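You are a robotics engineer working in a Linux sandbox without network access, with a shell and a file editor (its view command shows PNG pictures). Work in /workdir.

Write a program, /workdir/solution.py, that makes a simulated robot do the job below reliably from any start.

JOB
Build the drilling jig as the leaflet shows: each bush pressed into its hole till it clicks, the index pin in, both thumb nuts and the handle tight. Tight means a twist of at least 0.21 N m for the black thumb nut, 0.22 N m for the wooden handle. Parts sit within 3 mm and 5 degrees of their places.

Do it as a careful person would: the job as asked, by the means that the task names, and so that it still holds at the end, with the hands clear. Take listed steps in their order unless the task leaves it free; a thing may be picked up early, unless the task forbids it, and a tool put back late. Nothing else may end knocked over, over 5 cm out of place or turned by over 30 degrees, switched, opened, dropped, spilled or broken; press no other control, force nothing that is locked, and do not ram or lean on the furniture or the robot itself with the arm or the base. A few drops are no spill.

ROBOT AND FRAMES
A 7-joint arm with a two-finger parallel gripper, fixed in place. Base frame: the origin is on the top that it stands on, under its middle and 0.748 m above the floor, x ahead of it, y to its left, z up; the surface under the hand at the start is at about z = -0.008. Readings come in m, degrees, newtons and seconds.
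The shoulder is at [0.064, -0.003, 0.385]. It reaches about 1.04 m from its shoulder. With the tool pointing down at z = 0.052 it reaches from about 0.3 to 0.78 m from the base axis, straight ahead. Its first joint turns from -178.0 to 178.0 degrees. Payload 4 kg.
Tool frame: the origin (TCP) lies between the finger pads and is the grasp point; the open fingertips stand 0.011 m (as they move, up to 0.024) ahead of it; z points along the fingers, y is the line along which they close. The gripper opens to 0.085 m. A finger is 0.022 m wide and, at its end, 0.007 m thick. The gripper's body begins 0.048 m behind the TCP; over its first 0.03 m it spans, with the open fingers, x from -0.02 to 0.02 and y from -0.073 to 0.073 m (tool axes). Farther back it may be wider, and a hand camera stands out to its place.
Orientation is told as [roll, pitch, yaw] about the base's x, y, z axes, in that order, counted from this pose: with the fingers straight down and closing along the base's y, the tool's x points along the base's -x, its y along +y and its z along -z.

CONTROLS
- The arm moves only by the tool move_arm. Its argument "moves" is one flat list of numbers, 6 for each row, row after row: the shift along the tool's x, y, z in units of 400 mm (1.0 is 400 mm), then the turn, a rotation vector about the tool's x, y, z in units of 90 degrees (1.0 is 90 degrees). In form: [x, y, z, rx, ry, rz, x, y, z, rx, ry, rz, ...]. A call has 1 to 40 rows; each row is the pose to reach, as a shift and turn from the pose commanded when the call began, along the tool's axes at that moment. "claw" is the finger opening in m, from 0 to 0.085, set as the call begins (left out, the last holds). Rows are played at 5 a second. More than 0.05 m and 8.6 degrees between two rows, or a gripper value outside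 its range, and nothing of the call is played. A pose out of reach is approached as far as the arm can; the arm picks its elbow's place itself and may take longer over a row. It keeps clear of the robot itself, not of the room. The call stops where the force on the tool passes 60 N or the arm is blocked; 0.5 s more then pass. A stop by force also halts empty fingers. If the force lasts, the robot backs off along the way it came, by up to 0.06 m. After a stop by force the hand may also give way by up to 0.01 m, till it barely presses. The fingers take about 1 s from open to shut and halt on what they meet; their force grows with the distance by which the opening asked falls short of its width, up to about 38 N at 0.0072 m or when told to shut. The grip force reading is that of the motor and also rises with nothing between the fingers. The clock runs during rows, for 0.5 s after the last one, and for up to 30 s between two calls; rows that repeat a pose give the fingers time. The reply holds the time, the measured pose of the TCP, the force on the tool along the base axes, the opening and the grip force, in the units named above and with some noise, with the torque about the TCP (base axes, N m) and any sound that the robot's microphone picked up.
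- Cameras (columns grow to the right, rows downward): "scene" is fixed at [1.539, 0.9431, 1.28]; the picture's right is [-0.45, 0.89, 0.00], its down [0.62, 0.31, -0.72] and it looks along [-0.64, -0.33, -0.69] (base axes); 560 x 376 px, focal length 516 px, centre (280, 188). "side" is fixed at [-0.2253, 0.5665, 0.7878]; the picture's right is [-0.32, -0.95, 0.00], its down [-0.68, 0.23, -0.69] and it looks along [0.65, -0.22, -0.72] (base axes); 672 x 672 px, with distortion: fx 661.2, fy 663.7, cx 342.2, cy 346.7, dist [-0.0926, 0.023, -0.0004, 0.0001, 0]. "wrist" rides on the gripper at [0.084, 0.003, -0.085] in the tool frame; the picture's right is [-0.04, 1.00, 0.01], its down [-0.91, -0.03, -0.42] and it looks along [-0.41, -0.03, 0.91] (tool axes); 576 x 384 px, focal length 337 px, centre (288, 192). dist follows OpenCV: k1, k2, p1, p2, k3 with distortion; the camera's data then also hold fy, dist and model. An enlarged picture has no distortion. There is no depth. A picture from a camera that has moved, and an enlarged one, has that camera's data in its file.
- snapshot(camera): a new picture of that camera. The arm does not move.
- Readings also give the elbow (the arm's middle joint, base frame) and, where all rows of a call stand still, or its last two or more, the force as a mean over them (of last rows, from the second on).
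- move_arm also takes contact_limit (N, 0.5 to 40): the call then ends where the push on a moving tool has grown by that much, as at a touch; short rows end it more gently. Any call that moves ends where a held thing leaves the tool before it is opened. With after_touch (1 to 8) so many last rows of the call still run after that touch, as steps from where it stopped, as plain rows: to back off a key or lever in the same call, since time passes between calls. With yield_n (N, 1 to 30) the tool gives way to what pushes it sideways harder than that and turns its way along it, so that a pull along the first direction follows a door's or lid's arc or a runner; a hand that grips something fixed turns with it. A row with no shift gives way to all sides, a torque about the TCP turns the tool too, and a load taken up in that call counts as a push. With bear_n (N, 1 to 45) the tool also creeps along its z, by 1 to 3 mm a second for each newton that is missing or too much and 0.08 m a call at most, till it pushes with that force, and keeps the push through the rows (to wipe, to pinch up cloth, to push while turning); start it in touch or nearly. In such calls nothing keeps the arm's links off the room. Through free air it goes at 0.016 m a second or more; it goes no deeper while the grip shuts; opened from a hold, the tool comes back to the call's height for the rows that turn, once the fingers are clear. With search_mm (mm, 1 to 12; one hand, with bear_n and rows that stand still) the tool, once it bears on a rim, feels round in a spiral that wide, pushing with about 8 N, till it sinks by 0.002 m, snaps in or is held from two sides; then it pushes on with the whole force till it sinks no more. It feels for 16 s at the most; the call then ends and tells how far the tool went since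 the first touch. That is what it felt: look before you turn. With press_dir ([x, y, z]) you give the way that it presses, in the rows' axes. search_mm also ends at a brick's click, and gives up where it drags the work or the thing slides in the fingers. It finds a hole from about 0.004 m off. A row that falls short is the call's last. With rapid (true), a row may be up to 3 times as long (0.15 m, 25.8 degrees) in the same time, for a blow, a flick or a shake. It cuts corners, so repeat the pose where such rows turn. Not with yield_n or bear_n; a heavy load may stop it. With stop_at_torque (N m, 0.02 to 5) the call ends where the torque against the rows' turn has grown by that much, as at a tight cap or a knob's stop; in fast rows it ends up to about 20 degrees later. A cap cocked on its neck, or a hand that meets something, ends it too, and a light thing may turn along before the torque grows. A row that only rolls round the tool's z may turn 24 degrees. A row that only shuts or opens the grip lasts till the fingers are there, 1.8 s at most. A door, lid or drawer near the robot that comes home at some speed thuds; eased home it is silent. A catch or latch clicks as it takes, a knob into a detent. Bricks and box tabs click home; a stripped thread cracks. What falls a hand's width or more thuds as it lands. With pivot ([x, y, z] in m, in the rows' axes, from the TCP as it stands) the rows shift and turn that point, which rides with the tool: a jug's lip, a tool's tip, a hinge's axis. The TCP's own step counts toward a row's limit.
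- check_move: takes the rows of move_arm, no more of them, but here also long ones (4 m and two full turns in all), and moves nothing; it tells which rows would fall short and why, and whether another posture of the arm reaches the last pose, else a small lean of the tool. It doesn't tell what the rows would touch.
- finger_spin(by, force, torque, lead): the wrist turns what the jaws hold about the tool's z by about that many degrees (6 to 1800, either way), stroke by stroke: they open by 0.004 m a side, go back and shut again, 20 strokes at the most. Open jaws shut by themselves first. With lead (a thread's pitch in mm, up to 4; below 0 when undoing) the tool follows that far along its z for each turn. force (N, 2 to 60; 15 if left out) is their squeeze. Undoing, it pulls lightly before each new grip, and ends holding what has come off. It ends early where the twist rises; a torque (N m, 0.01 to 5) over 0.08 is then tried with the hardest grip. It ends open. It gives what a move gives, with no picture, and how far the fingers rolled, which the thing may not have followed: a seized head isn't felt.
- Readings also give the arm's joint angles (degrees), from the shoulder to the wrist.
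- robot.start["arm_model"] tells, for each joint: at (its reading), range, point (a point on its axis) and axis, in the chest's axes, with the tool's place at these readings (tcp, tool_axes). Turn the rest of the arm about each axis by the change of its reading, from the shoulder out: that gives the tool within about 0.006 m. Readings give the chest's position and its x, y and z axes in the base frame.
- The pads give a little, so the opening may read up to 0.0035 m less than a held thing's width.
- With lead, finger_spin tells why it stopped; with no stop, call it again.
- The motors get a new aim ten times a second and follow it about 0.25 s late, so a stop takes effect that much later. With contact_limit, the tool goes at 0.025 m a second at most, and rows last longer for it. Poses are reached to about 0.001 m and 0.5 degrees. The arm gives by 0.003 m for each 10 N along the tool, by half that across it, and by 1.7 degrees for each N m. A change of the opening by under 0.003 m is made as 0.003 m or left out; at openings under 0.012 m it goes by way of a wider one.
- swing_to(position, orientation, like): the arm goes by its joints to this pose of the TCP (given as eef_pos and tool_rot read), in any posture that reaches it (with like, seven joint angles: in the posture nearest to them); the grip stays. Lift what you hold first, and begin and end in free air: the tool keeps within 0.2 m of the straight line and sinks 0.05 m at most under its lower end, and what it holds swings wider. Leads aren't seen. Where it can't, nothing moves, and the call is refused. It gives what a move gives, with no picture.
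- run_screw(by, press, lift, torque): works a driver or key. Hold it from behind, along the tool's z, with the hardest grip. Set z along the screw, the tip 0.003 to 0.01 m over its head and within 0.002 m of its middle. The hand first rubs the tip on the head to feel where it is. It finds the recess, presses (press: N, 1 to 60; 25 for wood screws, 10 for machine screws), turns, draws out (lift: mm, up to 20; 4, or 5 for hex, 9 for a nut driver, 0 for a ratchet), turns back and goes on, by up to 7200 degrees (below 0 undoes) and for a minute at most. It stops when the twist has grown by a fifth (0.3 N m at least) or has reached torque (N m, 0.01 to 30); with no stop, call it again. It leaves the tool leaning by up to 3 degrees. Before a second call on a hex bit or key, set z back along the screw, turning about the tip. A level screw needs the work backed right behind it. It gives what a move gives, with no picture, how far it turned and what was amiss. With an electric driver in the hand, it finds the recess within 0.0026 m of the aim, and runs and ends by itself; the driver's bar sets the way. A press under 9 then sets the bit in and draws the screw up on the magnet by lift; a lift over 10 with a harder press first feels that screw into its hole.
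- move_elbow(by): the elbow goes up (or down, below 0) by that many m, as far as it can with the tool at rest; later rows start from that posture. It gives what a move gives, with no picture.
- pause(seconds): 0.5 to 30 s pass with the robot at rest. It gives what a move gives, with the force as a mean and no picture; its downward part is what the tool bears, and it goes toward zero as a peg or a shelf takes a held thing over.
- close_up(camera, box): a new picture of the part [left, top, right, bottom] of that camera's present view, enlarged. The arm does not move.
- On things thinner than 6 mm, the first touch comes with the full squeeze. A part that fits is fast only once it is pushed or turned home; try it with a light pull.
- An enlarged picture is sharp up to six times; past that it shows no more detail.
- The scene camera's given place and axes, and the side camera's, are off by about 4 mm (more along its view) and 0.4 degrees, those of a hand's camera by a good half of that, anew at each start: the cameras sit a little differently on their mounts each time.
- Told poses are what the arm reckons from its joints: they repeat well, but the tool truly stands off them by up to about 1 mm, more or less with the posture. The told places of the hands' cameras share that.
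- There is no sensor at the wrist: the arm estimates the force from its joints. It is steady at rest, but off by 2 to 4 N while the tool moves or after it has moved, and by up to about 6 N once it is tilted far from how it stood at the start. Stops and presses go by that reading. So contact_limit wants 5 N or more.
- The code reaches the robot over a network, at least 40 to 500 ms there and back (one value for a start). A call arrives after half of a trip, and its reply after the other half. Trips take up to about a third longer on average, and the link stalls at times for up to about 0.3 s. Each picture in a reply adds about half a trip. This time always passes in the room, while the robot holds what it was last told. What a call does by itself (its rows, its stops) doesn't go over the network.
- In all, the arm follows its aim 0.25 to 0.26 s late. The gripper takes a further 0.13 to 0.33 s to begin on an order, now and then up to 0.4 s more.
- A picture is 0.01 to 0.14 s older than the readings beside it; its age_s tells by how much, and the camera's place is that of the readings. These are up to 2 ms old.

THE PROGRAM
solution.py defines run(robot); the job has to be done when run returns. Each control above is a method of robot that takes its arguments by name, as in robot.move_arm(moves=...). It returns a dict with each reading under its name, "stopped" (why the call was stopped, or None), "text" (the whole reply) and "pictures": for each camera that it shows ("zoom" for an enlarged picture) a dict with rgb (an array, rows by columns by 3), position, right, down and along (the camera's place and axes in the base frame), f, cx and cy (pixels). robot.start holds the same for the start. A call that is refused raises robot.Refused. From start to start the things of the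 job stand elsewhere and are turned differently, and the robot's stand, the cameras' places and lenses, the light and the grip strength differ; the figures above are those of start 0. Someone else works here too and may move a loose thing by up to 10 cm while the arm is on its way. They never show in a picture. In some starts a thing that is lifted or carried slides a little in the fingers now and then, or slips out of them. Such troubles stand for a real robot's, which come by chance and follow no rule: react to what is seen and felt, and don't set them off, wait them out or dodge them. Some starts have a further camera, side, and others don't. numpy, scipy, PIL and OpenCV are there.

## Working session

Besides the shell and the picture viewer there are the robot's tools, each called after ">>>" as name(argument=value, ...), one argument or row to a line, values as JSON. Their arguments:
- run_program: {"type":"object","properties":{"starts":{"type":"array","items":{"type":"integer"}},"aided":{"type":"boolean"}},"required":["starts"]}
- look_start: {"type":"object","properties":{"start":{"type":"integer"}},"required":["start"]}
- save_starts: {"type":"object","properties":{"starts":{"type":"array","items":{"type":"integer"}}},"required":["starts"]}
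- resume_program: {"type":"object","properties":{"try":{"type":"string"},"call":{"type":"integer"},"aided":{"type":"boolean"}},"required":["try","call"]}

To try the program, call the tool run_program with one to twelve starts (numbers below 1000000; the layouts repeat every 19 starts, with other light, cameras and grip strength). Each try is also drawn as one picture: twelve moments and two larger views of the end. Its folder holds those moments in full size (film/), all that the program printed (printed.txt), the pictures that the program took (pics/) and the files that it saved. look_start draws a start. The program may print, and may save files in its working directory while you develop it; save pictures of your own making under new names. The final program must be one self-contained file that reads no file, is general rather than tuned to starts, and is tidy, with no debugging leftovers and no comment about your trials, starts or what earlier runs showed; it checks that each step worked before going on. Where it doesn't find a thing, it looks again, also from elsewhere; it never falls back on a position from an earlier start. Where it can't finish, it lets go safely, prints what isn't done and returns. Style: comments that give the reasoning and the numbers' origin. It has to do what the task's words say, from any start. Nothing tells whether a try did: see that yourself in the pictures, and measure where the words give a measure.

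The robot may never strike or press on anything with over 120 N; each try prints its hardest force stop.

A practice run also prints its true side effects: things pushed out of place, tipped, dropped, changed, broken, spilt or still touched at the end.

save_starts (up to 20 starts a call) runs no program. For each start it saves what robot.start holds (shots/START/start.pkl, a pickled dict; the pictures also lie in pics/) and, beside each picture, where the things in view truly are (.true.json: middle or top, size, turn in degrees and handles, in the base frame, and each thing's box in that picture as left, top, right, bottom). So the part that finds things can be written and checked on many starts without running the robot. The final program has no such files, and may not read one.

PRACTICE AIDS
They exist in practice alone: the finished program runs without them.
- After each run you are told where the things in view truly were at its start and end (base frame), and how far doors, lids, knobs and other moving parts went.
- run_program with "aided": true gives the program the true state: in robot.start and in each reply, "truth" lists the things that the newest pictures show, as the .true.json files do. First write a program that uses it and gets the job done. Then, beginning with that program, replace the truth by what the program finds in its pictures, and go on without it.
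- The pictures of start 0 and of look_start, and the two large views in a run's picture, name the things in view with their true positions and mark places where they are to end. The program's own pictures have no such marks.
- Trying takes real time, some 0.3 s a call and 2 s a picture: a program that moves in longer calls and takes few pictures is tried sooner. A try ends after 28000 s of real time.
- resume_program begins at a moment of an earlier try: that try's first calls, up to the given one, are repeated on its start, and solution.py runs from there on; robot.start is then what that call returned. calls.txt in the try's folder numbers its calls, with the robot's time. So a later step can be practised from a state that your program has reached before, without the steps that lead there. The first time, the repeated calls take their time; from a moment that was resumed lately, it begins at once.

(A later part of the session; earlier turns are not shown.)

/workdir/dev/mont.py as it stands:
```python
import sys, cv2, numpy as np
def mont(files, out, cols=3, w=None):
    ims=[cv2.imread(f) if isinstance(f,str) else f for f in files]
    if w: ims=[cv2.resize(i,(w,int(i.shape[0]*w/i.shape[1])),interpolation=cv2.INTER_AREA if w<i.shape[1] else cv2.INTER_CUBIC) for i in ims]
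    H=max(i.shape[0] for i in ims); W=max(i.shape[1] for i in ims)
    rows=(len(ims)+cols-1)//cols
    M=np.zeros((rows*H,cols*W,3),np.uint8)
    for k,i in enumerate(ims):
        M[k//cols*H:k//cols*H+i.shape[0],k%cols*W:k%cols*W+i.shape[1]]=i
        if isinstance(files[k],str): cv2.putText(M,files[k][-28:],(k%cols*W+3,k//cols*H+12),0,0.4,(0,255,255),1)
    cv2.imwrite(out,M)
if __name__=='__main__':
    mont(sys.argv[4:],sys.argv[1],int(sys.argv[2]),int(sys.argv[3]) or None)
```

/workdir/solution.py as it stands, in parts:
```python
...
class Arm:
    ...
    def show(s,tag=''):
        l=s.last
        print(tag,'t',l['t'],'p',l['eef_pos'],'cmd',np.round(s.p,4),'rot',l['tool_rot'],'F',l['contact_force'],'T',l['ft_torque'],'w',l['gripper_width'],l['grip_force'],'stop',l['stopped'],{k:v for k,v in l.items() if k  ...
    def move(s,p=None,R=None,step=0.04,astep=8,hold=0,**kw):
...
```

```bash
cd /workdir; cat > src/10_geometry.py <<'E'
import itertools
from dataclasses import dataclass

import cv2
import numpy as np
from scipy import ndimage
from scipy.optimize import least_squares
from scipy.spatial.transform import Rotation

# ---------------------------------------------------------------------------
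# Geometry. Lengths are in m, angles in radians, and a pose is a 4 x 4 matrix.
# ---------------------------------------------------------------------------

MM = 0.001
DEG = np.pi / 180
EX, EY, UP = np.eye(3)
TOOL_DOWN = np.diag([-1.0, 1.0, -1.0])  # the tool's axes when tool_rot reads zero


class Setback(Exception):
    """A step did not work; the caller looks again and tries another way."""


def norm(v):
    return np.linalg.norm(v, axis=-1)


def unit(v):
    return np.asarray(v) / np.maximum(norm(v), 1e-12)[..., None]


def turn(axis, angle):
    """Rotation matrices about one unit axis, for any array of angles."""
    k = np.cross(np.eye(3), axis)
    angle = np.asarray(angle, float)[..., None, None]
    return np.eye(3) + np.sin(angle) * k + (1 - np.cos(angle)) * (k @ k)


def turn_onto(a, b):
    """The shortest rotation that takes direction a to direction b."""
    axis = np.cross(a, b)
    return turn(unit(axis), np.arctan2(norm(axis), np.dot(a, b)))


def pose(position=(0, 0, 0), axes=np.eye(3)):
    position = np.asarray(position, float)
    T = np.zeros(np.broadcast_shapes(position.shape[:-1], axes.shape[:-2]) + (4, 4))
    T[..., :3, :3], T[..., :3, 3], T[..., 3, 3] = axes, position, 1
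    return T


def small_pose(x):
    """The pose given by a shift x[:3] and a rotation vector x[3:]."""
    return pose(x[:3], turn(unit(x[3:]), norm(x[3:])))


def origin(T):
    return T[..., :3, 3]


def axes_of(T):
    return T[..., :3, :3]


def z_axis(T):
    return T[..., :3, 2]


def shifted(T, by):
    return pose(origin(T) + by, axes_of(T))


def apply(T, points):
    return np.asarray(points) @ axes_of(T).T + origin(T)


def heading(angle):
    return np.stack([np.cos(angle), np.sin(angle), np.zeros_like(angle)], -1)


def bearing(v):
    return np.arctan2(v[..., 1], v[..., 0])


def circle(n):
    return np.arange(n) * 2 * np.pi / n


inverse = np.linalg.inv

# ---------------------------------------------------------------------------
# The arm's kinematics: robot.start["arm_model"] with all joints turned to zero.
# ---------------------------------------------------------------------------

SHOULDER = np.array([0.06, 0.0, 0.3848])
UPPER_ARM, FOREARM, WRIST_TO_TCP = 0.4208, 0.3143, 0.3097
UPPER_ARM_OFFSET, FOREARM_OFFSET = -0.0118, 0.0130
JOINT_MIN = np.array([-175, -126, -175, 2, -175, -117, -175]) * DEG
JOINT_MAX = np.array([175, 126, 175, 145, 175, 117, 175]) * DEG


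def forward(q):
    """Tool poses, elbow points and wrist points for an array of joint angles."""
    q = np.moveaxis(q, -1, 0)
    R = turn(UP, q[0]) @ turn(EY, q[1])
    elbow = SHOULDER + R @ [0, UPPER_ARM_OFFSET, UPPER_ARM]
    R = R @ turn(UP, -q[2]) @ turn(EY, q[3])
    wrist = elbow + R @ [0, FOREARM_OFFSET, FOREARM]
    R = R @ turn(UP, -q[4]) @ turn(EY, q[5]) @ turn(UP, np.pi - q[6])
    return pose(wrist + R[..., 2] * WRIST_TO_TCP, R), elbow, wrist


def backward(T, q3, wrist_side):
    """Joint angles for tool poses, given joint 3 and the sign of joint 6; NaN out of reach.

    The wrist's distance from the shoulder fixes the elbow, its direction the first two
    joints, and the rotation that is left the last three.
    """
    w = origin(T) - z_axis(T) * WRIST_TO_TCP - SHOULDER
    s3, c3 = np.sin(q3), np.cos(q3)
    a, b = 2 * UPPER_ARM * FOREARM, -2 * UPPER_ARM_OFFSET * FOREARM * s3
    c = (norm(w) ** 2 - UPPER_ARM ** 2 - FOREARM ** 2 - UPPER_ARM_OFFSET ** 2
         - FOREARM_OFFSET ** 2 - 2 * UPPER_ARM_OFFSET * FOREARM_OFFSET * c3)
    with np.errstate(invalid="ignore"):
        q4 = np.arctan2(b, a) + np.arccos(c / np.hypot(a, b))
        x = c3 * FOREARM * np.sin(q4) + s3 * FOREARM_OFFSET
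        y = -s3 * FOREARM * np.sin(q4) + c3 * FOREARM_OFFSET + UPPER_ARM_OFFSET
        z = UPPER_ARM + FOREARM * np.cos(q4)
        ahead = np.sqrt(x * x + z * z - w[..., 2] ** 2)
    q1 = bearing(w) - np.arctan2(y, ahead)
    q2 = np.arctan2(ahead, w[..., 2]) - np.arctan2(x, z)
    q3 = q3 + 0 * q1
    R = turn(UP, q1) @ turn(EY, q2) @ turn(UP, -q3) @ turn(EY, q4)
    M = np.swapaxes(R, -1, -2) @ axes_of(T)
    q5 = -np.arctan2(wrist_side * M[..., 1, 2], wrist_side * M[..., 0, 2])
    q6 = wrist_side * np.arccos(np.clip(M[..., 2, 2], -1, 1))
    q7 = np.pi - np.arctan2(wrist_side * M[..., 2, 1], -wrist_side * M[..., 2, 0])
    return (np.stack([q1, q2, q3, q4, q5, q6, q7], -1) + np.pi) % (2 * np.pi) - np.pi


def joint_room(q):
    """How far the joint nearest to its end is from it; below zero where q is no posture."""
    return np.nan_to_num(np.minimum(q - JOINT_MIN, JOINT_MAX - q), nan=-1).min(-1)


def strain(q):
    """A cost that favours a high elbow and joints well inside their ranges."""
    near_end = np.maximum(0, 1 - np.minimum(q - JOINT_MIN, JOINT_MAX - q) / (20 * DEG))
    return 0.5 * q[..., 2] ** 2 + 0.05 * q[..., 4] ** 2 + 2 * (near_end ** 2).sum(-1)


E
cat > src/20_collision.py <<'E'
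# ---------------------------------------------------------------------------
# Keeping clear: the robot is a set of balls, the room a set of boxes and cylinders.
# ---------------------------------------------------------------------------

FULL_OPENING = 0.085
PAD_HALF_WIDTH = 0.011
FAR = 0.05  # clearances beyond this are all alike


@dataclass
class Solid:
    """A box of these half sizes about a pose, or the cylinder along z within that box."""
    T: np.ndarray
    half: tuple
    is_round: bool = False

    def distance(self, points):
        d = np.abs((points - origin(self.T)) @ axes_of(self.T))
        if self.is_round:
            d = np.stack([np.hypot(d[..., 0], d[..., 1]), d[..., 2]], -1) - self.half[1:]
        else:
            d = d - self.half
        return norm(np.maximum(d, 0)) + np.minimum(d.max(-1), 0)

    def corners(self):
        return apply(self.T, np.array(list(itertools.product((-1, 1), repeat=3))) * self.half)


# The robot's own stand, measured in the fixed cameras' pictures: slab, foot, column, pole.
STAND = [Solid(pose((0.015, 0.035, 0.085)), (0.107, 0.177, 0.017)),
         Solid(pose((0.0, 0.0, 0.03)), (0.105, 0.105, 0.045), True),
         Solid(pose((0.06, 0.0, 0.27)), (0.055, 0.055, 0.17), True),
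         Solid(pose((-0.06, 0.16, 0.7)), (0.04, 0.04, 0.6), True)]


def fingertip(opening):
    """How far the fingertips stand ahead of the TCP: they ride on links 57.5 mm long."""
    return np.sqrt(0.0575 ** 2 - (opening / 2 - 0.0055) ** 2) - 0.0332


def hand_balls(opening):
    """Rows of (x, y, z, radius) that cover the hand, from side views of it."""
    y, tip = opening / 2 / MM, fingertip(opening) / MM
    finger = [(x, y + 3.5, tip - z, 3.5) for x in (-7.5, 0, 7.5) for z in (3.5, 10, 17, 25, 33)]
    finger += [(x, y + side, tip, 0) for x in (-11, 11) for side in (0, 7)]
    finger += [(0, y + 7, tip - z, 7) for z in (11, 20, 30)]
    finger += [(x, y + out, tip - z, 11) for x in (-5, 5) for out, z in ((11, 45), (24, 50))]
    finger += [(x, y / 2 + 11, tip / 2 - 58, 12) for x in (-10, 10)]
    finger += [(0, y / 2 + 43, tip - 70, 18), (0, 60, tip - 92, 18), (0, 14, -64, 20),
               (0, 25, -86, 24)]
    balls = finger + [(x, -y, z, r) for x, y, z, r in finger]
    balls += [(0, 0, -z, 47) for z in (125, 160, 195, 230, 265)]
    balls += [(-42, y, z, 18) for y in (-12, 12) for z in (-93, -110)]  # the box at the back
    balls += [(81, 0, -98, 27), (52, 0, -113, 18)]  # the camera and its bracket
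    balls += [(55, y, -152, 26) for y in (-26, 0, 26)]  # the housing above them
    return np.array(balls) * MM


class Room:
    """The table and the solids on it, as they matter to one movement."""

    def __init__(self, table, solids):
        self.table, self.solids = table, STAND + list(solids)

    def gap(self, centres, radii):
        """The least clearance of each set of balls; centres is (..., balls, 3)."""
        radii = np.broadcast_to(radii, centres.shape[:-1])
        underside = centres[..., 2] - radii
        gap = np.minimum(underside - self.table, FAR)
        for solid in self.solids:
            corners = solid.corners()
            low, high = corners.min(0) - FAR, corners.max(0) + FAR
            near = underside < high[2]
            for k in (0, 1):
                near &= (centres[..., k] + radii > low[k]) & (centres[..., k] - radii < high[k])
            gap[near] = np.minimum(gap[near], solid.distance(centres[near]) - radii[near])
        return gap.min(-1)

    def hand_gap(self, T, balls):
        centres = balls[:, :3] @ np.swapaxes(axes_of(T), -1, -2) + origin(T)[..., None, :]
        return self.gap(centres, balls[:, 3])

    def arm_gap(self, q):
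        """Clearance of wrist, forearm and elbow, and of the hand from the upper arm."""
        T, elbow, wrist = (a[..., None, :] if k else a for k, a in enumerate(forward(q)))
        along = np.linspace(0, 1, 6)[:, None]
        upper = elbow + (SHOULDER - elbow) * along
        centres = np.concatenate([wrist + (elbow - wrist) * along, upper[..., 1:4, :]], -2)
        gap = self.gap(centres, np.array([72, 65, 55, 55, 65, 75, 65, 55, 55]) * MM)
        hand = wrist + (origin(T)[..., None, :] - wrist) * along[2:]
        apart = norm(hand[..., :, None, :] - upper[..., None, :, :]).min((-1, -2))
        return np.minimum(gap, apart - 0.14)

    def postures(self, ways, now):
        """The best posture to begin each way (ways, poses, 4, 4) in, and its cost.

        Joint 3 is the arm's spare freedom; it hardly changes in a straight move, so it is
        held along a way. The cost is infinite where no posture follows the whole way.
        """
        q3 = np.repeat(np.array([0, -15, 15, -30, 30, -50, 50, -75, 75]) * DEG, 2)
        side = np.resize([1, -1], len(q3))
        q = backward(ways[:, None], q3[:, None], side[:, None])
        steady = np.abs(np.nan_to_num(np.diff(q, axis=2))).sum(2).max(-1) < 50 * DEG
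        usable = (joint_room(q).min(-1) > 2.5 * DEG) & (q[..., 3].min(-1) > 12 * DEG) & steady
        cost = np.full(usable.shape, np.inf)
        if usable.any():
            good = q[usable]
            gap = self.arm_gap(good).min(-1)
            cost[usable] = np.where(gap > 5 * MM, strain(good).max(-1) + (1 - gap / FAR) ** 2
                                    + 0.15 * norm(good[:, 0] - now), np.inf)
        best = cost.argmin(1)
        rows = np.arange(len(ways))
        return q[rows, best, 0], cost[rows, best]

    def route(self, start, goal, balls, rng):
        """Postures through which straight joint moves lead clear from start to goal.

        Short and low routes are tried first. They keep 25 mm clear, except near an end that
        is itself closer than that.
        """
        def gaps(q):
            return np.minimum(self.hand_gap(forward(q)[0], balls), self.arm_gap(q))

        def clear(a, b):
            for step in (8 * DEG, 1 * DEG):
                q = np.linspace(a, b, int(norm(b - a) / step) + 2)
                wanted = np.minimum(25 * MM, (end_gaps + 0.03 * norm(q[:, None] - ends)).min(1))
                if joint_room(q).min() < -1 * DEG or (gaps(q) < wanted - 2 * MM).any():
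                    return False
            return True

        def raised(q, height):
            up = backward(shifted(forward(q)[0], UP * height), q[2], np.copysign(1, q[5]))
            if joint_room(up) > 0 and np.abs(up - q).max() < 60 * DEG:
                return up
            return q - np.eye(7)[1] * height / 0.6  # lift by the shoulder alone

        def candidates():
            yield []
            for height in (0.04, 0.08, 0.14):
                yield [raised((start + goal) / 2, height)]
                yield [raised(start, height), raised(goal, height)]
            for spread in np.linspace(0.05, 0.7, 500):
                shares = np.sort(rng.uniform(-0.3, 1.3, rng.integers(1, 4))).clip(0, 1)
                yield [np.clip(raised(start + (goal - start) * s, rng.uniform(0, 0.1 + spread / 2))
                               + rng.normal(0, spread, 7) * rng.random(),
                               JOINT_MIN + 4 * DEG, JOINT_MAX - 4 * DEG) for s in shares]

        ends = np.array([start, goal])
        end_gaps = gaps(ends)
        for vias in candidates():
            stops = [start, *vias, goal]
            if all(clear(a, b) for a, b in zip(stops, stops[1:])):
                return stops[1:]
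        return None


E
cat > dev/exp_lib.py <<'E'
import pickle,time
np.set_printoptions(suppress=True,linewidth=200,precision=2)
STD=('t','eef_pos','tool_rot','contact_force','ft_torque','gripper_width','grip_force','stopped','text','pictures','truth','joint angles','elbow','chest position','chest axes','arm_model',"joints allow a turn about the tool's z of",'mean force')
class X:
    def __init__(s,robot):
        s.r=robot; s.last=robot.start; s.rng=np.random.default_rng(0); s.log=[]
        if 'eef_pos' not in s.last: s.last=robot.pause(seconds=.5)
        s.w=s.last['gripper_width']
    @property
    def T(s): return pose(s.last['eef_pos'],Rotation.from_euler('xyz',s.last['tool_rot'],degrees=True).as_matrix()@TOOL_DOWN)
    @property
    def q(s): return np.array(s.last['joint angles'])*DEG
    def show(s,tag,ref=None):
        l=s.last; p=np.array(l['eef_pos'])-(origin(ref) if ref is not None else 0)
        print(tag,'t',l['t'],'p',p*1000,'F',l['contact_force'],'Tz',l['ft_torque'][2],'w',l['gripper_width'],l['grip_force'],l['stopped'],{k:v for k,v in l.items() if k not in STD})
    def line(s,T,step=.03,hold=0,**kw):
        D=inverse(s.T)@T; w=Rotation.from_matrix(axes_of(D)).as_rotvec()/DEG
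        n=int(np.ceil(max(norm(origin(D))/step,norm(w)/8,1e-6)))
        rows=[np.r_[origin(D)/.4,w/90]*(k+1)/n for k in range(n)]; rows+=[rows[-1]]*hold
        s.last=s.r.move_arm(moves=np.ravel(rows).tolist(),**kw)
    def by(s,d,**kw): s.line(shifted(s.T,np.array(d)),**kw)
    def claw(s,w): s.w=w; s.last=s.r.move_arm(moves=[0]*6,claw=w)
    def go(s,room,ways,extra=0,held=None):
        ways=np.array(ways); b=hand_balls(max(s.last['gripper_width'],0))
        g=room.hand_gap(ways,b[b[:,2]<-.01]).min(1)
        q,c=room.postures(ways,s.q); c=c+extra+np.where(g>0,(1-g/FAR)**2,np.inf); k=c.argmin(); print('go',k,c[k],g[k],q[k]/DEG)
        assert np.isfinite(c[k])
        if held is not None: b=np.vstack([b,held])
        for v in room.route(s.q,q[k],b,s.rng):
            a=s.q; n=int(np.abs(v-a).max()/(70*DEG))+1
            for u in np.linspace(a,v,n+1)[1:]:
                T=forward(u)[0]
                s.last=s.r.swing_to(position=origin(T).tolist(),orientation=Rotation.from_matrix(axes_of(T)@TOOL_DOWN).as_euler('xyz',degrees=True).tolist(),like=(u/DEG).tolist())
        return ways[k]
    def zoom(s,cam,P,half):
        c=s.r.start['pictures'][cam] if cam!='wrist' and cam in s.r.start.get('pictures',{}) else s.r.snapshot(camera=cam)['pictures'][cam]
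        d=np.array(P)-c['position']; u=np.array([c['cx'],c['cy']])+c['f']*np.array([d@c['right'],d@c['down']])/(d@c['along'])
        h=half*c['f']/(d@c['along']); H,W=c['rgb'].shape[:2]
        s.r.close_up(camera=cam,box=[int(max(0,u[0]-h)),int(max(0,u[1]-h)),int(min(W,u[0]+h)),int(min(H,u[1]+h))])
def room0(skip=None):
    S=[Solid(pose((.48,-.025,.125),turn(UP,1*DEG)),(.21,.097,.133))]
    P=pose((.413,.254,.012),turn(UP,-176*DEG))
    S+=[Solid(P@pose((0,0,-.01)),(.14,.065,.01))]+[Solid(P@pose((x,.035,.021)),(.004,.004,.021),True) for x in(-.085,0,.085)]
    S+=[Solid(pose((.692,.291,.003)),(.082,.047,.011))]
    return Room(-.008,S),P
def tilted(head,tilt,flip):
    """tool leaning so that z points toward heading; flip=0: camera on the lower side"""
    return turn(UP,head)@turn(EY,-tilt)@TOOL_DOWN@turn(UP,np.pi*flip)
def way(T,h): return [shifted(T,UP*h),T]
E
cat src/10_geometry.py src/20_collision.py dev/exp_lib.py > solution.py; cat >> solution.py <<'E'
def bush(a,room,P,c,yaw,flip,k,off):
    ax=heading(yaw*DEG); c=np.array(c); head=c-ax*.008
    R=tilted(yaw*DEG,45*DEG,flip); tip=fingertip(.018)
    low=head+[0,0,-.0075]-ax*.001    # lowest finger corner
    side=R[:,0]*np.sign(R[2,0])
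    G=pose(low+side*.011-R[:,2]*tip,R)
    a.claw(.036); a.go(room,[way(G,.05)]); a.zoom('wrist',c,.03)
    a.line(shifted(G,UP*.004)); a.line(G,contact_limit=8); a.show('at',G); a.claw(0); a.show('shut',G)
    B=pose(c+ax*.014,np.c_[UP,np.cross(-ax,UP),-ax]); H=inverse(a.T)@B
    a.by(UP*.06); a.show('lift',G); a.zoom('wrist',apply(a.T@H,[0,0,.014]),.025)
    goals=[P@pose((-.112+.032*k+off,-.035,0),turn(UP,y))@inverse(H) for y in circle(24)]
    G=a.go(room,[way(g,.05) for g in goals])[1]
    a.line(shifted(G,UP*.004)); a.line(shifted(G,UP*.003)); a.show('hover',G); hole=origin(G@H)
    a.zoom('wrist',hole,.045); a.zoom('side',hole,.06)
    a.by(-UP*.012,step=.002,contact_limit=6); a.show('touch',G)
    a.last=a.r.move_arm(moves=[0]*60,bear_n=10,search_mm=3,press_dir=(axes_of(a.T).T@-UP).tolist()); a.show('search',G)
    a.zoom('wrist',hole,.045); a.zoom('side',hole,.06)
    a.claw(.028); a.show('open',G); a.by(UP*.05); a.show('up',G); a.zoom('side',hole,.06)
    a.claw(0)
    G=a.go(room,[way(pose(hole+UP*(.012+.024),turn(UP,y)@TOOL_DOWN),.04) for y in circle(12)])[1]
    a.by(-UP*.045,step=.003,contact_limit=6); a.show('touch',G)
    for i in range(9):
        a.by(-UP*.0015); a.show('press',G)
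        if a.last['contact_force'][2]>46: break
    a.by(UP*.05); a.show('up',G); a.zoom('side',hole,.06)
def run(robot):
    a=X(robot); room,P=room0()
    bush(a,room,P,[0.432,0.437,0.001],-28,0,3,0)
    bush(a,room,P,[0.631,0.385,0.001],-17,1,5,.0015)
E
```

```text
(no output)
```

>>> run_program(
  starts=[0],
  aided=true,
)

```text
start 0: the program ran to its end; ended at 126 s after 83 calls; force stops 0; side effects: none; picture: runs/007_start0/film.png
truly, at the start (base frame, m): jig plate middle [0.413, 0.254, 0.023], turned -176.0 degrees; red index pin middle [0.81, 0.407, 0.012], turned 61.0 degrees; beech fence middle [0.456, 0.151, 0.001], turned -179.0 degrees; aluminium spacer middle [0.075, 0.409, -0.004], turned 122.0 degrees; aluminium spacer middle [0.235, 0.529, -0.004], turned 118.0 degrees; gold drill bush middle [0.444, 0.36, 0.001], turned 60.0 degrees; gold drill bush middle [0.764, 0.163, 0.001], turned -34.0 degrees; silver drill bush middle [0.689, 0.133, 0.001], turned -140.0 degrees; silver drill bush middle [0.432, 0.437, 0.001], turned -28.0 degrees; silver drill bush middle [0.643, 0.203, 0.001], turned -73.0 degrees; silver drill bush middle [0.526, 0.361, 0.001], turned 78.0 degrees; gold drill bush middle [0.631, 0.385, 0.001], turned -17.0 degrees; black thumb nut middle [0.387, 0.377, 0.001], turned -173.0 degrees; black thumb nut middle [0.057, 0.355, 0.001], turned 72.0 degrees; wooden handle middle [0.193, 0.301, 0.01], turned 45.0 degrees; drilled block middle [0.692, 0.291, 0.003], turned 179.0 degrees
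truly, at the end (base frame, m): jig plate middle [0.412, 0.252, 0.023], turned -175.0 degrees; red index pin middle [0.81, 0.407, 0.012], turned 61.0 degrees; beech fence middle [0.456, 0.151, 0.001], turned -179.0 degrees; aluminium spacer middle [0.075, 0.409, -0.004], turned 122.0 degrees; aluminium spacer middle [0.235, 0.529, -0.004], turned 118.0 degrees; gold drill bush middle [0.444, 0.36, 0.001], turned 60.0 degrees; gold drill bush middle [0.764, 0.163, 0.001], turned -34.0 degrees; silver drill bush middle [0.689, 0.133, 0.001], turned -140.0 degrees; silver drill bush middle [0.426, 0.289, 0.014], turned 91.0 degrees; silver drill bush middle [0.643, 0.203, 0.001], turned -73.0 degrees; silver drill bush middle [0.526, 0.361, 0.001], turned 78.0 degrees; gold drill bush middle [0.362, 0.283, 0.014], turned 23.0 degrees; black thumb nut middle [0.387, 0.377, 0.001], turned -173.0 degrees; black thumb nut middle [0.057, 0.355, 0.001], turned 72.0 degrees; wooden handle middle [0.193, 0.301, 0.01], turned 45.0 degrees; leaflet middle [0.483, -0.028, 0.125], turned -179.0 degrees
5727091 0.02469851788931249 [  60.81   68.22   15.     77.65   57.64   34.9  -122.42]
at t 67.9 p [-1.17  0.04 -0.49] F [0.0, -2.3, -1.2] Tz 0.47 w 0.0359 0.1 None {}
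shut t 69.4 p [-1.27 -0.06 -0.49] F [-0.1, -2.5, -1.2] Tz 0.47 w 0.0181 38.1 None {}
lift t 70.5 p [-0.97 -0.06 59.11] F [-0.4, -1.4, -4.2] Tz 0.2 w 0.0181 38.3 None {}
go 14 0.4951332835718377 0.03358689213423742 [39.84 73.07  0.   55.05 -4.28 97.01 -4.64]
hover t 82.6 p [-0.33  0.24  3.27] F [0.1, -1.6, -0.2] Tz -0.43 w 0.0181 37.9 None {}
touch t 85.8 p [-0.73  0.74 -4.23] F [-1.5, -1.6, 0.1] Tz -0.27 w 0.0181 37.3 stopped in row 6: the force on the tool changed by as much as was asked; the commanded pose now lies on the row's line, as far along as the tool got {'stopped in row 6': "the force on the tool changed by as much as was asked; the commanded pose now lies on the row's line, as far along as the tool got"}
search t 103.1 p [-0.13 -1.46 -4.43] F [-2.6, 0.5, 6.5] Tz -0.33 w 0.0181 38.1 None {'the tool went since the first touch': [-0.0002, -0.0026, -0.0001]}
open t 105.5 p [-0.13 -1.46 -4.53] F [-2.0, -1.3, -0.4] Tz -0.35 w 0.0283 0.1 None {}
up t 106.6 p [-1.13 -2.66 42.67] F [-1.3, -3.0, -1.8] Tz -0.36 w 0.0283 0.1 None {}
go 8 0.37607813065168494 0.041437482133364574 [ 43.3   44.06   0.   113.03   0.    22.91  16.7 ]
touch t 117.3 p [0.02 0.04 4.  ] F [-0.8, -2.1, -1.0] Tz 0.17 w 0.0 27.5 stopped in row 14: the force on the tool changed by as much as was asked; the commanded pose now lies on the row's line, as far along as the tool got {'stopped in row 14': "the force on the tool changed by as much as was asked; the commanded pose now lies on the row's line, as far along as the tool got"}
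press t 118.1 p [0.02 0.04 4.  ] F [-1.1, -2.5, 1.0] Tz 0.17 w 0.0 27.9 None {}
press t 119.0 p [0.02 0.04 4.  ] F [-1.8, -3.2, 5.5] Tz 0.17 w 0.0 27.5 None {}
press t 119.9 p [0.02 0.04 4.  ] F [-2.2, -3.7, 7.8] Tz 0.17 w 0.0 28.3 None {}
press t 120.7 p [0.02 0.04 3.9 ] F [-3.0, -4.6, 12.4] Tz 0.16 w 0.0 27.7 None {}
press t 121.6 p [0.02 0.04 3.9 ] F [-3.4, -5.0, 14.7] Tz 0.16 w 0.0 28.5 None {}
press t 122.5 p [0.02 0.04 3.9 ] F [-4.2, -5.6, 19.2] Tz 0.16 w 0.0 28.4 None {}
press t 123.3 p [0.02 0.14 3.9 ] F [-4.6, -6.1, 21.6] Tz 0.16 w 0.0 28.0 None {}
press t 124.2 p [0.02 0.14 3.9 ] F [-5.3, -6.8, 26.0] Tz 0.15 w 0.0 28.2 None {}
press t 125.1 p [0.02 0.14 3.9 ] F [-5.7, -7.2, 28.3] Tz 0.15 w 0.0 28.0 None {}
up t 126.2 p [-0.38  0.34 40.4 ] F [-1.0, -1.4, -3.3] Tz -0.02 w 0.0 27.2 None {}
```

```bash
cd /workdir; head -24 runs/007_start0/printed.txt; python3 dev/mont.py view/a.png 5 380 runs/007_start0/pics/*zoom.png
```

```text
go 0 0.8962223908249745 0.011406292513236015 [81.39 68.38 15.   77.13 38.33 53.19 49.23]
at t 8.5 p [-0.42  0.29  0.71] F [-0.2, -1.1, -1.5] Tz 0.28 w 0.0363 0.0 None {}
shut t 10.1 p [-0.32  0.09  1.01] F [-0.3, -1.3, -0.3] Tz 0.32 w 0.0181 38.0 None {}
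lift t 11.4 p [ 0.28 -0.51 60.51] F [-1.0, -1.5, -2.1] Tz 0.24 w 0.0181 37.8 None {}
go 18 0.6652094195772252 0.03323620319882173 [  56.2    70.99    0.     60.49   25.5    87.26 -152.48]
hover t 26.6 p [-0.2  -0.39  3.45] F [0.6, -1.7, -1.3] Tz -0.1 w 0.0181 37.0 None {}
touch t 29.8 p [ 0.1   0.31 -3.65] F [-1.3, -0.5, 0.7] Tz 0.02 w 0.0181 37.9 stopped in row 7: the force on the tool changed by as much as was asked; the commanded pose now lies on the row's line, as far along as the tool got {'stopped in row 7': "the force on the tool changed by as much as was asked; the commanded pose now lies on the row's line, as far along as the tool got"}
search t 37.8 p [-1.7   0.51 -3.45] F [-2.0, -2.1, 1.5] Tz 0.01 w 0.0181 37.2 stopped in row 10: it sank and bears again, or is held from two sides; the commanded pose is now the measured one {'the tool went since the first touch': [-0.0017, 0.0001, 0.0002], 'stopped in row 10': 'it sank and bears again, or is held from two sides; the commanded pose is now the measured one'}
open t 39.9 p [-0.5   0.51 -3.45] F [-0.4, -1.5, -0.4] Tz 0.04 w 0.0283 0.1 None {}
up t 41.0 p [-0.8  -0.19 47.05] F [-1.3, -1.8, -2.0] Tz 0.01 w 0.0283 0.0 None {}
go 3 0.30692507377523426 0.045963647914983266 [  38.21   47.4     0.    102.5     0.     30.1  -128.21]
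touch t 49.8 p [ 0.08 -0.33  5.5 ] F [-1.4, -0.1, -0.4] Tz 0.1 w 0.0 27.8 stopped in row 13: the force on the tool changed by as much as was asked; the commanded pose now lies on the row's line, as far along as the tool got {'stopped in row 13': "the force on the tool changed by as much as was asked; the commanded pose now lies on the row's line, as far along as the tool got"}
press t 50.7 p [ 0.08 -0.33  5.5 ] F [-1.7, -0.2, 1.3] Tz 0.1 w 0.0 27.8 None {}
press t 51.5 p [ 0.18 -0.23  5.4 ] F [-2.6, -1.0, 5.5] Tz 0.1 w 0.0 28.0 None {}
press t 52.7 p [ 0.18 -0.13  5.4 ] F [-3.2, -1.5, 7.8] Tz 0.1 w 0.0 27.6 None {}
press t 53.5 p [ 0.18 -0.13  5.3 ] F [-4.0, -2.2, 11.9] Tz 0.11 w 0.0 28.0 None {}
press t 54.4 p [ 0.28 -0.13  5.3 ] F [-4.6, -2.8, 14.1] Tz 0.11 w 0.0 28.0 None {}
press t 55.3 p [ 0.28 -0.03  5.2 ] F [-5.5, -3.5, 18.2] Tz 0.11 w 0.0 28.1 None {}
press t 56.1 p [ 0.38 -0.03  5.2 ] F [-6.0, -3.9, 20.4] Tz 0.12 w 0.0 28.1 None {}
press t 57.0 p [ 0.38 -0.03  5.1 ] F [-6.8, -4.7, 24.4] Tz 0.12 w 0.0 27.9 None {}
press t 57.9 p [ 0.48 -0.03  5.  ] F [-7.4, -5.3, 26.5] Tz 0.13 w 0.0 28.1 None {}
up t 58.9 p [-0.22  0.27 41.7 ] F [-2.4, 0.2, -2.9] Tz -0.04 w 0.0 27.4 None {'heard': 'snap'}
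go 0 0.5404583035727091 0.02469851788931249 [  60.81   68.22   15.     77.65   57.64   34.9  -122.42]
at t 67.9 p [-1.17  0.04 -0.49] F [0.0, -2.3, -1.2] Tz 0.47 w 0.0359 0.1 None {}
```

View /workdir/view/a.png

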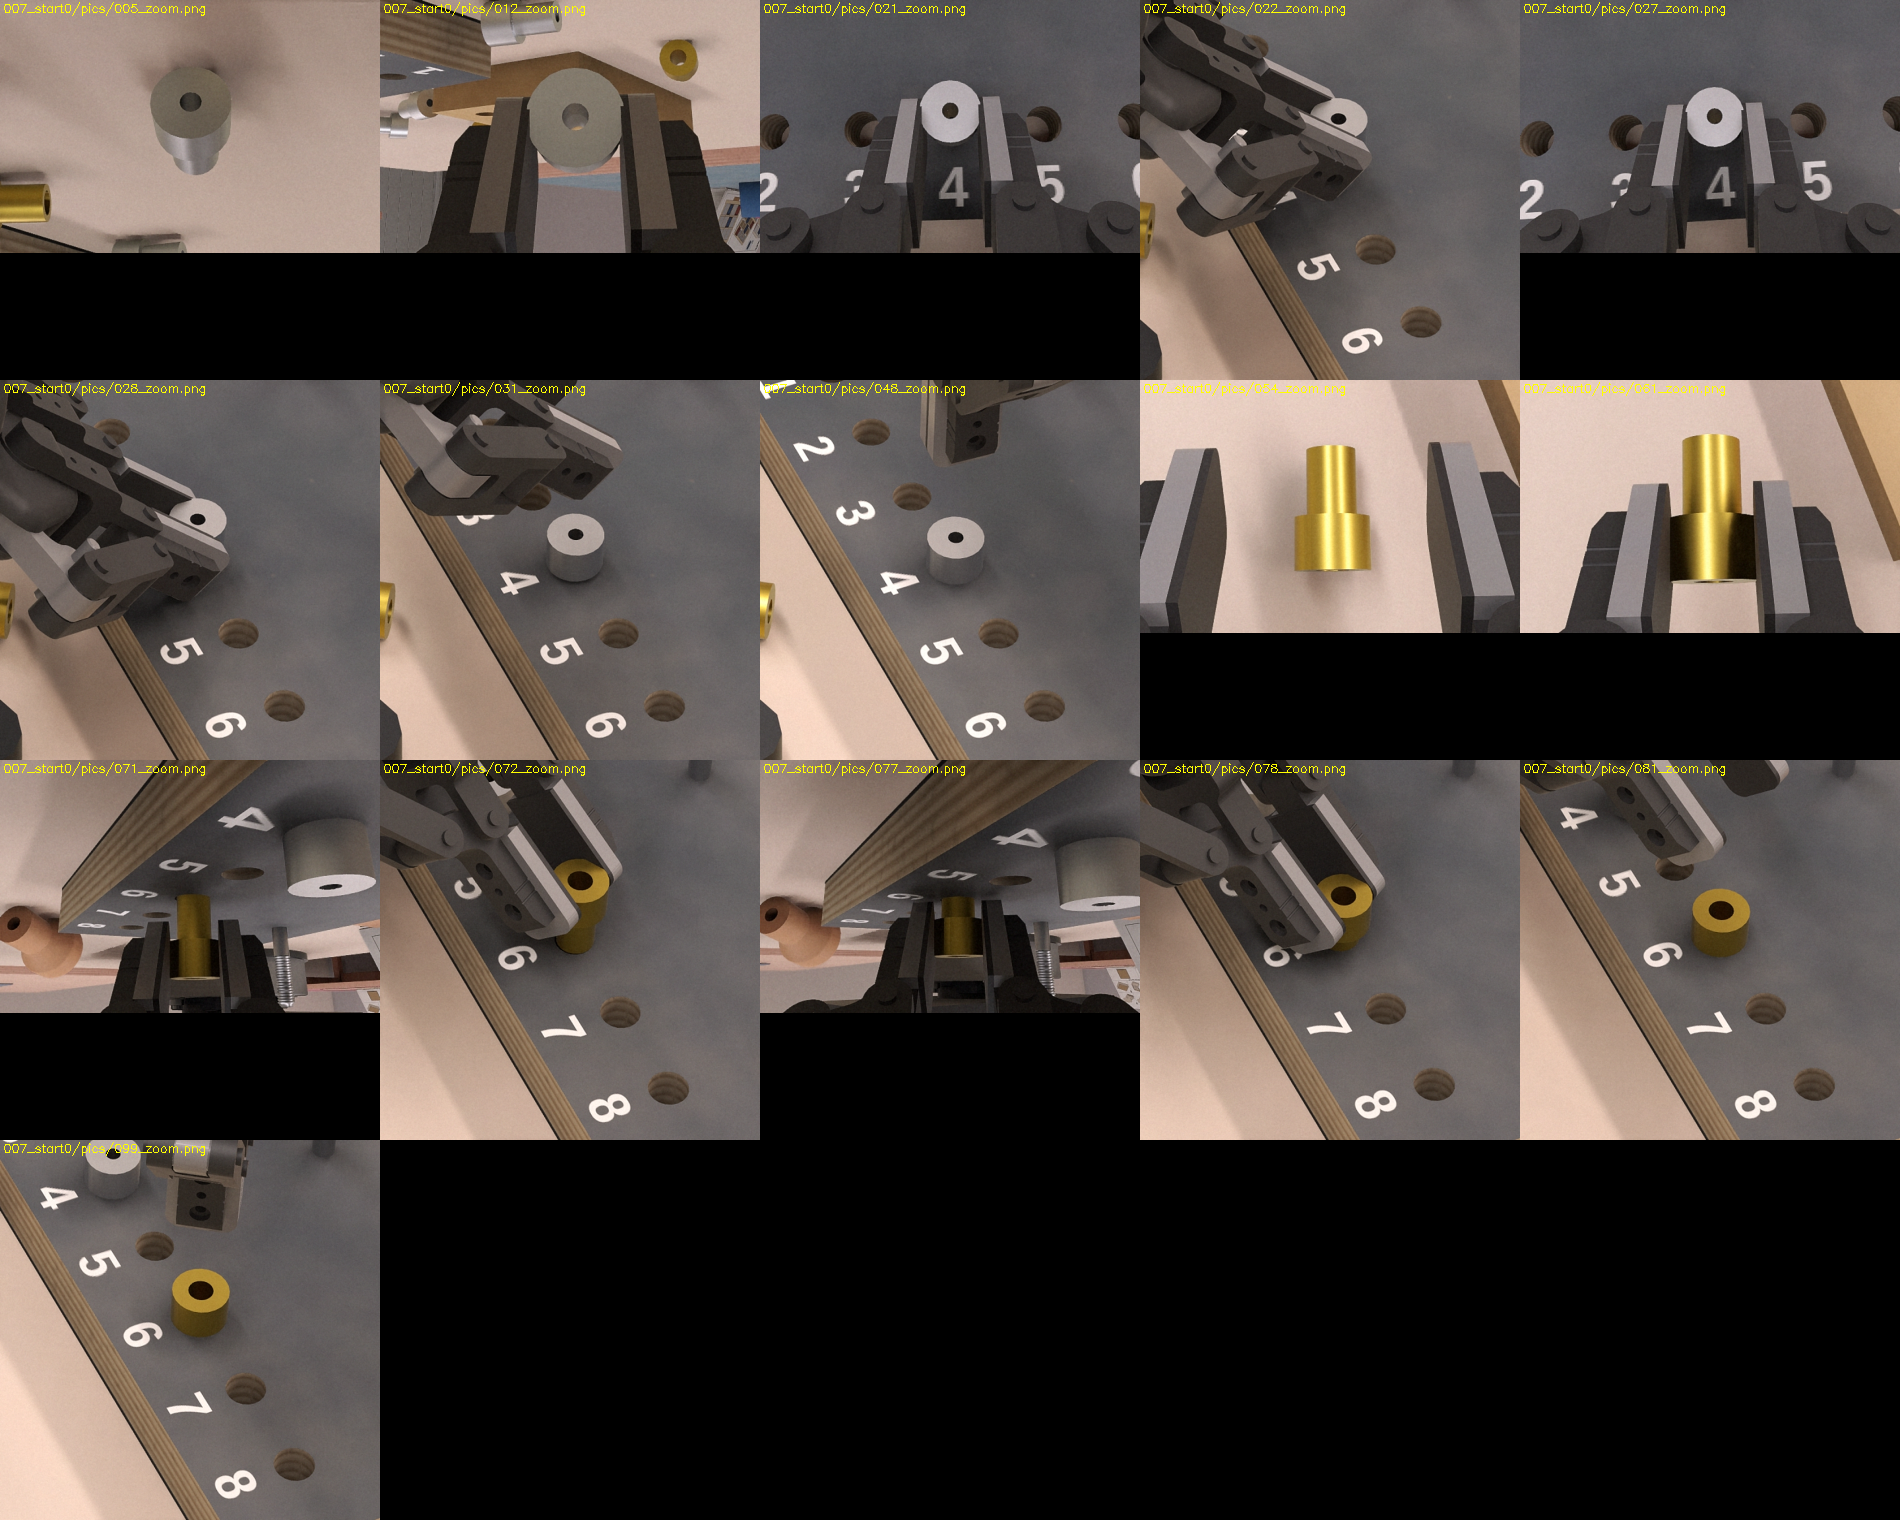

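```bash
cd /workdir; sed -i 's/P=pose((.413,.254,.012)/P=pose((.413,.254,.016)/; s/pose((0,0,-.01)),(.14,.065,.01)/pose((0,0,-.012)),(.14,.065,.012)/; s/pose((x,.035,.021)),(.004,.004,.021)/pose((x,.035,.019)),(.004,.004,.019)/' dev/exp_lib.py
sed -i "s/l\['stopped'\],{k:v for k,v in l.items() if k not in STD}/(l['stopped'] or '')[:90],{k:v for k,v in l.items() if k not in STD and not k.startswith('stopped')}/" dev/exp_lib.py
cat src/10_geometry.py src/20_collision.py dev/exp_lib.py > solution.py; cat >> solution.py <<'E'
def top(a,room,P,c,yaws,w,low,x,zseat,gyaws):
    c=np.array(c); a.claw(w+.016)
    G=a.go(room,[way(pose(c+UP*(low+fingertip(w)),turn(UP,y*DEG)@TOOL_DOWN),.06) for y in yaws])[1]
    a.line(shifted(G,UP*.004)); a.line(G,contact_limit=8); a.show('at',G); a.claw(0); a.show('shut',G)
    H=inverse(a.T)@pose(c,turn(UP,yaws[0]*DEG)); H[1,3]=0
    a.by(UP*.09); a.show('lift',G)
    G=a.go(room,[way(P@pose((x,.035,.038),turn(UP,y))@inverse(H),.03) for y in gyaws])[1]
    a.line(shifted(G,UP*.004)); a.line(shifted(G,UP*.003)); a.show('hover',G); hole=origin(G@H)
    a.r.close_up(camera='wrist',box=[0,0,576,384])
    a.by(-UP*(.045-zseat),step=.002,contact_limit=6); a.show('touch',G)
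    a.zoom('side',hole,.05)
    return G,hole
def run(robot):
    a=X(robot); room,P=room0()
    robot.close_up(camera='side',box=[470,260,590,380])
    G,hole=top(a,room,P,[0.456,0.151,-.008],[-179,1],.036,.003,0,0,[0,np.pi])
    a.claw(.05); a.by(UP*.06); a.show('up',G)
    G,hole=top(a,room,P,[0.235,0.529,-.008],range(0,360,30),.026,.001,.085,.018,circle(12))
    a.claw(.04); a.by(UP*.06); a.show('up',G)
    G,hole=top(a,room,P,[0.387,0.377,-.008],range(-173+15,200,30),.030,.005,.085,.026,circle(12))
    for i in range(6):
        t0=time.time()
        a.last=robot.finger_spin(by=360 if i<2 else 1800,force=15,torque=.26,lead=1.25); a.show('spin %.0f'%(time.time()-t0),G)
        if i<1: print(a.last['text']); a.zoom('side',hole,.05)
        if a.last['stopped']: break
    a.claw(.045); a.by(UP*.06); a.show('up',G); a.zoom('side',hole,.05)
E
```

```text
(no output)
```

>>> run_program(
  starts=[0],
  aided=true,
)

```text
start 0: the program ran to its end; ended at 251 s after 50 calls; force stops 0; side effects: none; picture: runs/008_start0/film.png
truly, at the start (base frame, m): jig plate middle [0.413, 0.254, 0.023], turned -176.0 degrees; red index pin middle [0.81, 0.407, 0.012], turned 61.0 degrees; beech fence middle [0.456, 0.151, 0.001], turned -179.0 degrees; aluminium spacer middle [0.075, 0.409, -0.004], turned 122.0 degrees; aluminium spacer middle [0.235, 0.529, -0.004], turned 118.0 degrees; gold drill bush middle [0.444, 0.36, 0.001], turned 60.0 degrees; gold drill bush middle [0.764, 0.163, 0.001], turned -34.0 degrees; silver drill bush middle [0.689, 0.133, 0.001], turned -140.0 degrees; silver drill bush middle [0.432, 0.437, 0.001], turned -28.0 degrees; silver drill bush middle [0.643, 0.203, 0.001], turned -73.0 degrees; silver drill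 bush middle [0.526, 0.361, 0.001], turned 78.0 degrees; gold drill bush middle [0.631, 0.385, 0.001], turned -17.0 degrees; black thumb nut middle [0.387, 0.377, 0.001], turned -173.0 degrees; black thumb nut middle [0.057, 0.355, 0.001], turned 72.0 degrees; wooden handle middle [0.193, 0.301, 0.01], turned 45.0 degrees; drilled block middle [0.692, 0.291, 0.003], turned 179.0 degrees
truly, at the end (base frame, m): jig plate middle [0.413, 0.255, 0.023], turned -176.0 degrees; red index pin middle [0.81, 0.407, 0.012], turned 61.0 degrees; beech fence middle [0.456, 0.159, 0.001], turned 179.0 degrees; aluminium spacer middle [0.075, 0.409, -0.004], turned 122.0 degrees; aluminium spacer middle [0.184, 0.456, -0.004], turned 111.0 degrees; gold drill bush middle [0.444, 0.36, 0.001], turned 60.0 degrees; gold drill bush middle [0.764, 0.163, 0.001], turned -34.0 degrees; silver drill bush middle [0.689, 0.133, 0.001], turned -140.0 degrees; silver drill bush middle [0.432, 0.437, 0.001], turned -28.0 degrees; silver drill bush middle [0.643, 0.203, 0.001], turned -73.0 degrees; silver drill bush middle [0.526, 0.361, 0.001], turned 78.0 degrees; gold drill bush middle [0.631, 0.385, 0.001], turned -17.0 degrees; black thumb nut middle [0.33, 0.214, 0.051], turned 165.0 degrees; black thumb nut middle [0.057, 0.355, 0.001], turned 72.0 degrees; wooden handle middle [0.193, 0.301, 0.01], turned 45.0 degrees; leaflet middle [0.483, -0.028, 0.125], turned -179.0 degrees
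, -1.7] Tz 0.11 w 0.0504 0.1  {}
go 1 0.36923160801934407 0.032193673858314814 [ 71.57  55.82   0.    82.48   0.    41.7  138.43]
at t 24.9 p [-0.3  -0.1  -0.61] F [-1.8, -2.0, -1.2] Tz 0.06 w 0.0424 0.1  {}
shut t 26.4 p [-0.4  -0.1  -0.51] F [-1.3, -1.4, -2.3] Tz 0.06 w 0.0 22.7  {}
lift t 27.9 p [ 0.1  -0.6  89.89] F [-0.3, -0.1, -1.8] Tz -0.04 w 0.0 22.9  {}
go 5 0.3530939859225521 0.03494596624916925 [ 38.14  37.34   0.   126.16   0.29  16.56 145.98]
hover t 32.4 p [1.65 0.43 4.2 ] F [-1.3, 0.1, -1.4] Tz 0.06 w 0.0 23.0  {}
touch t 34.3 p [ 1.35  0.33 -0.1 ] F [-1.2, -0.5, -1.4] Tz 0.13 w 0.0 23.2 stopped in row 5: the force on the tool changed by as much as was asked; the commanded pos {}
up t 37.3 p [ 0.55  0.43 59.8 ] F [-1.3, -0.8, -0.8] Tz 0.04 w 0.0399 0.0  {}
go 3 0.38471624691755724 0.0364375317645147 [48.92 50.59  0.   95.81  0.   33.61 63.08]
at t 46.4 p [-0.3   0.6  -0.41] F [-2.4, -1.5, -2.0] Tz 0.03 w 0.046 0.0  {}
shut t 48.4 p [-0.1   0.5   0.79] F [-1.1, -0.8, -0.9] Tz 0.07 w 0.0288 38.1  {}
lift t 49.6 p [-0.9  -0.4  90.29] F [0.2, -0.2, -1.1] Tz -0.05 w 0.0288 38.3  {}
go 0 0.20965439455263044 0.04415713881299026 [ 37.81  36.53   0.   126.09  -1.03  17.3   57.27]
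hover t 53.6 p [0.44 0.24 2.9 ] F [0.0, -2.7, -1.0] Tz 0.06 w 0.0288 37.8  {}
touch t 55.7 p [-0.26  0.04 -4.7 ] F [-0.9, 0.1, 0.2] Tz 0.14 w 0.0275 38.0 stopped in row 6: the force on the tool changed by as much as was asked; the commanded pos {}
spin 16 t 79.1 p [-0.66  0.64 -6.5 ] F [-1.7, -0.1, -0.2] Tz 0.1 w 0.042 0.1  {'fingers rolled': 360.0, 'strokes': 3}
t: 79.1
eef_pos: [0.33, 0.2143, 0.0768]
tool_rot: [-0.5, -0.4, 94.2]
contact_force: [-1.7, -0.1, -0.2]
mean force: [-1.62, 0.05, -0.23]
ft_torque: [0.09, -0.44, 0.1]
gripper_width: 0.042
grip_force: 0.1
joint angles: [55.8, 44.3, 24.3, 127.8, -60.3, 19.4, -65.1]
elbow: [0.231, 0.2409, 0.6839]
chest position: [0.0, -0.0001, 0.3847]
chest axes: [[1.0, 0.0, 0.0], [0.0, 1.0, 0.0], [0.0, 0.0, 1.0]]
fingers rolled: 360.0
strokes: 3
spin 22 t 113.1 p [-1.36  1.14 -7.9 ] F [-2.1, -1.9, -1.9] Tz -0.03 w 0.042 0.1  {'fingers rolled': 360.0, 'strokes': 4}
spin 46 t 179.1 p [ -0.56   0.34 -10.  ] F [-2.0, -0.7, -2.3] Tz -0.01 w 0.042 0.2  {'fingers rolled': 830.0, 'strokes': 6}
spin 42 t 248.1 p [ -0.76   0.24 -12.2 ] F [-1.0, -0.4, -1.7] Tz 0.08 w 0.042 0.1 the twist at the wrist rose to the torque asked for {'fingers rolled': 606.0, 'strokes': 6}
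up t 250.7 p [-1.26  0.14 48.1 ] F [-1.5, -2.3, -2.2] Tz -0.01 w 0.0447 0.2  {}
```

```bash
cd /workdir; head -20 runs/008_start0/printed.txt; python3 dev/mont.py view/a.png 5 340 runs/008_start0/pics/*zoom.png
```

```text
go 1 1.2798380217202345 0.0013920521020196475 [ 10.44  47.37 -15.   110.92  26.68  25.09 135.8 ]
at t 6.2 p [-1.   -0.4  -0.52] F [0.1, -1.1, -0.9] Tz 0.12 w 0.0525 0.1  {}
shut t 8.1 p [-0.8  -0.1  -0.12] F [-0.1, -0.7, -1.8] Tz 0.11 w 0.0359 37.5  {}
lift t 9.7 p [-0.6  -0.9  89.78] F [-0.5, -0.5, -0.1] Tz 0.14 w 0.0017 0.6 stopped in row 3: the held thing left the tool; the commanded pose is now the measured one {}
go 0 0.24406876682661507 0.036454186917926776 [ 21.53  42.62 -15.   111.99  22.71  28.28 131.18]
hover t 12.9 p [-0.23 -0.41  2.4 ] F [-0.8, -1.8, -0.1] Tz 0.01 w 0.0 30.3  {}
touch t 14.8 p [-0.03 -0.31 -1.4 ] F [-1.9, -2.4, -0.7] Tz 0.04 w 0.0 30.8 stopped in row 5: the force on the tool changed by as much as was asked; the commanded pos {}
up t 18.5 p [-0.23 -0.41 58.  ] F [-2.3, -0.7, -1.7] Tz 0.11 w 0.0504 0.1  {}
go 1 0.36923160801934407 0.032193673858314814 [ 71.57  55.82   0.    82.48   0.    41.7  138.43]
at t 24.9 p [-0.3  -0.1  -0.61] F [-1.8, -2.0, -1.2] Tz 0.06 w 0.0424 0.1  {}
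shut t 26.4 p [-0.4  -0.1  -0.51] F [-1.3, -1.4, -2.3] Tz 0.06 w 0.0 22.7  {}
lift t 27.9 p [ 0.1  -0.6  89.89] F [-0.3, -0.1, -1.8] Tz -0.04 w 0.0 22.9  {}
go 5 0.3530939859225521 0.03494596624916925 [ 38.14  37.34   0.   126.16   0.29  16.56 145.98]
hover t 32.4 p [1.65 0.43 4.2 ] F [-1.3, 0.1, -1.4] Tz 0.06 w 0.0 23.0  {}
touch t 34.3 p [ 1.35  0.33 -0.1 ] F [-1.2, -0.5, -1.4] Tz 0.13 w 0.0 23.2 stopped in row 5: the force on the tool changed by as much as was asked; the commanded pos {}
up t 37.3 p [ 0.55  0.43 59.8 ] F [-1.3, -0.8, -0.8] Tz 0.04 w 0.0399 0.0  {}
go 3 0.38471624691755724 0.0364375317645147 [48.92 50.59  0.   95.81  0.   33.61 63.08]
at t 46.4 p [-0.3   0.6  -0.41] F [-2.4, -1.5, -2.0] Tz 0.03 w 0.046 0.0  {}
shut t 48.4 p [-0.1   0.5   0.79] F [-1.1, -0.8, -0.9] Tz 0.07 w 0.0288 38.1  {}
lift t 49.6 p [-0.9  -0.4  90.29] F [0.2, -0.2, -1.1] Tz -0.05 w 0.0288 38.3  {}
```

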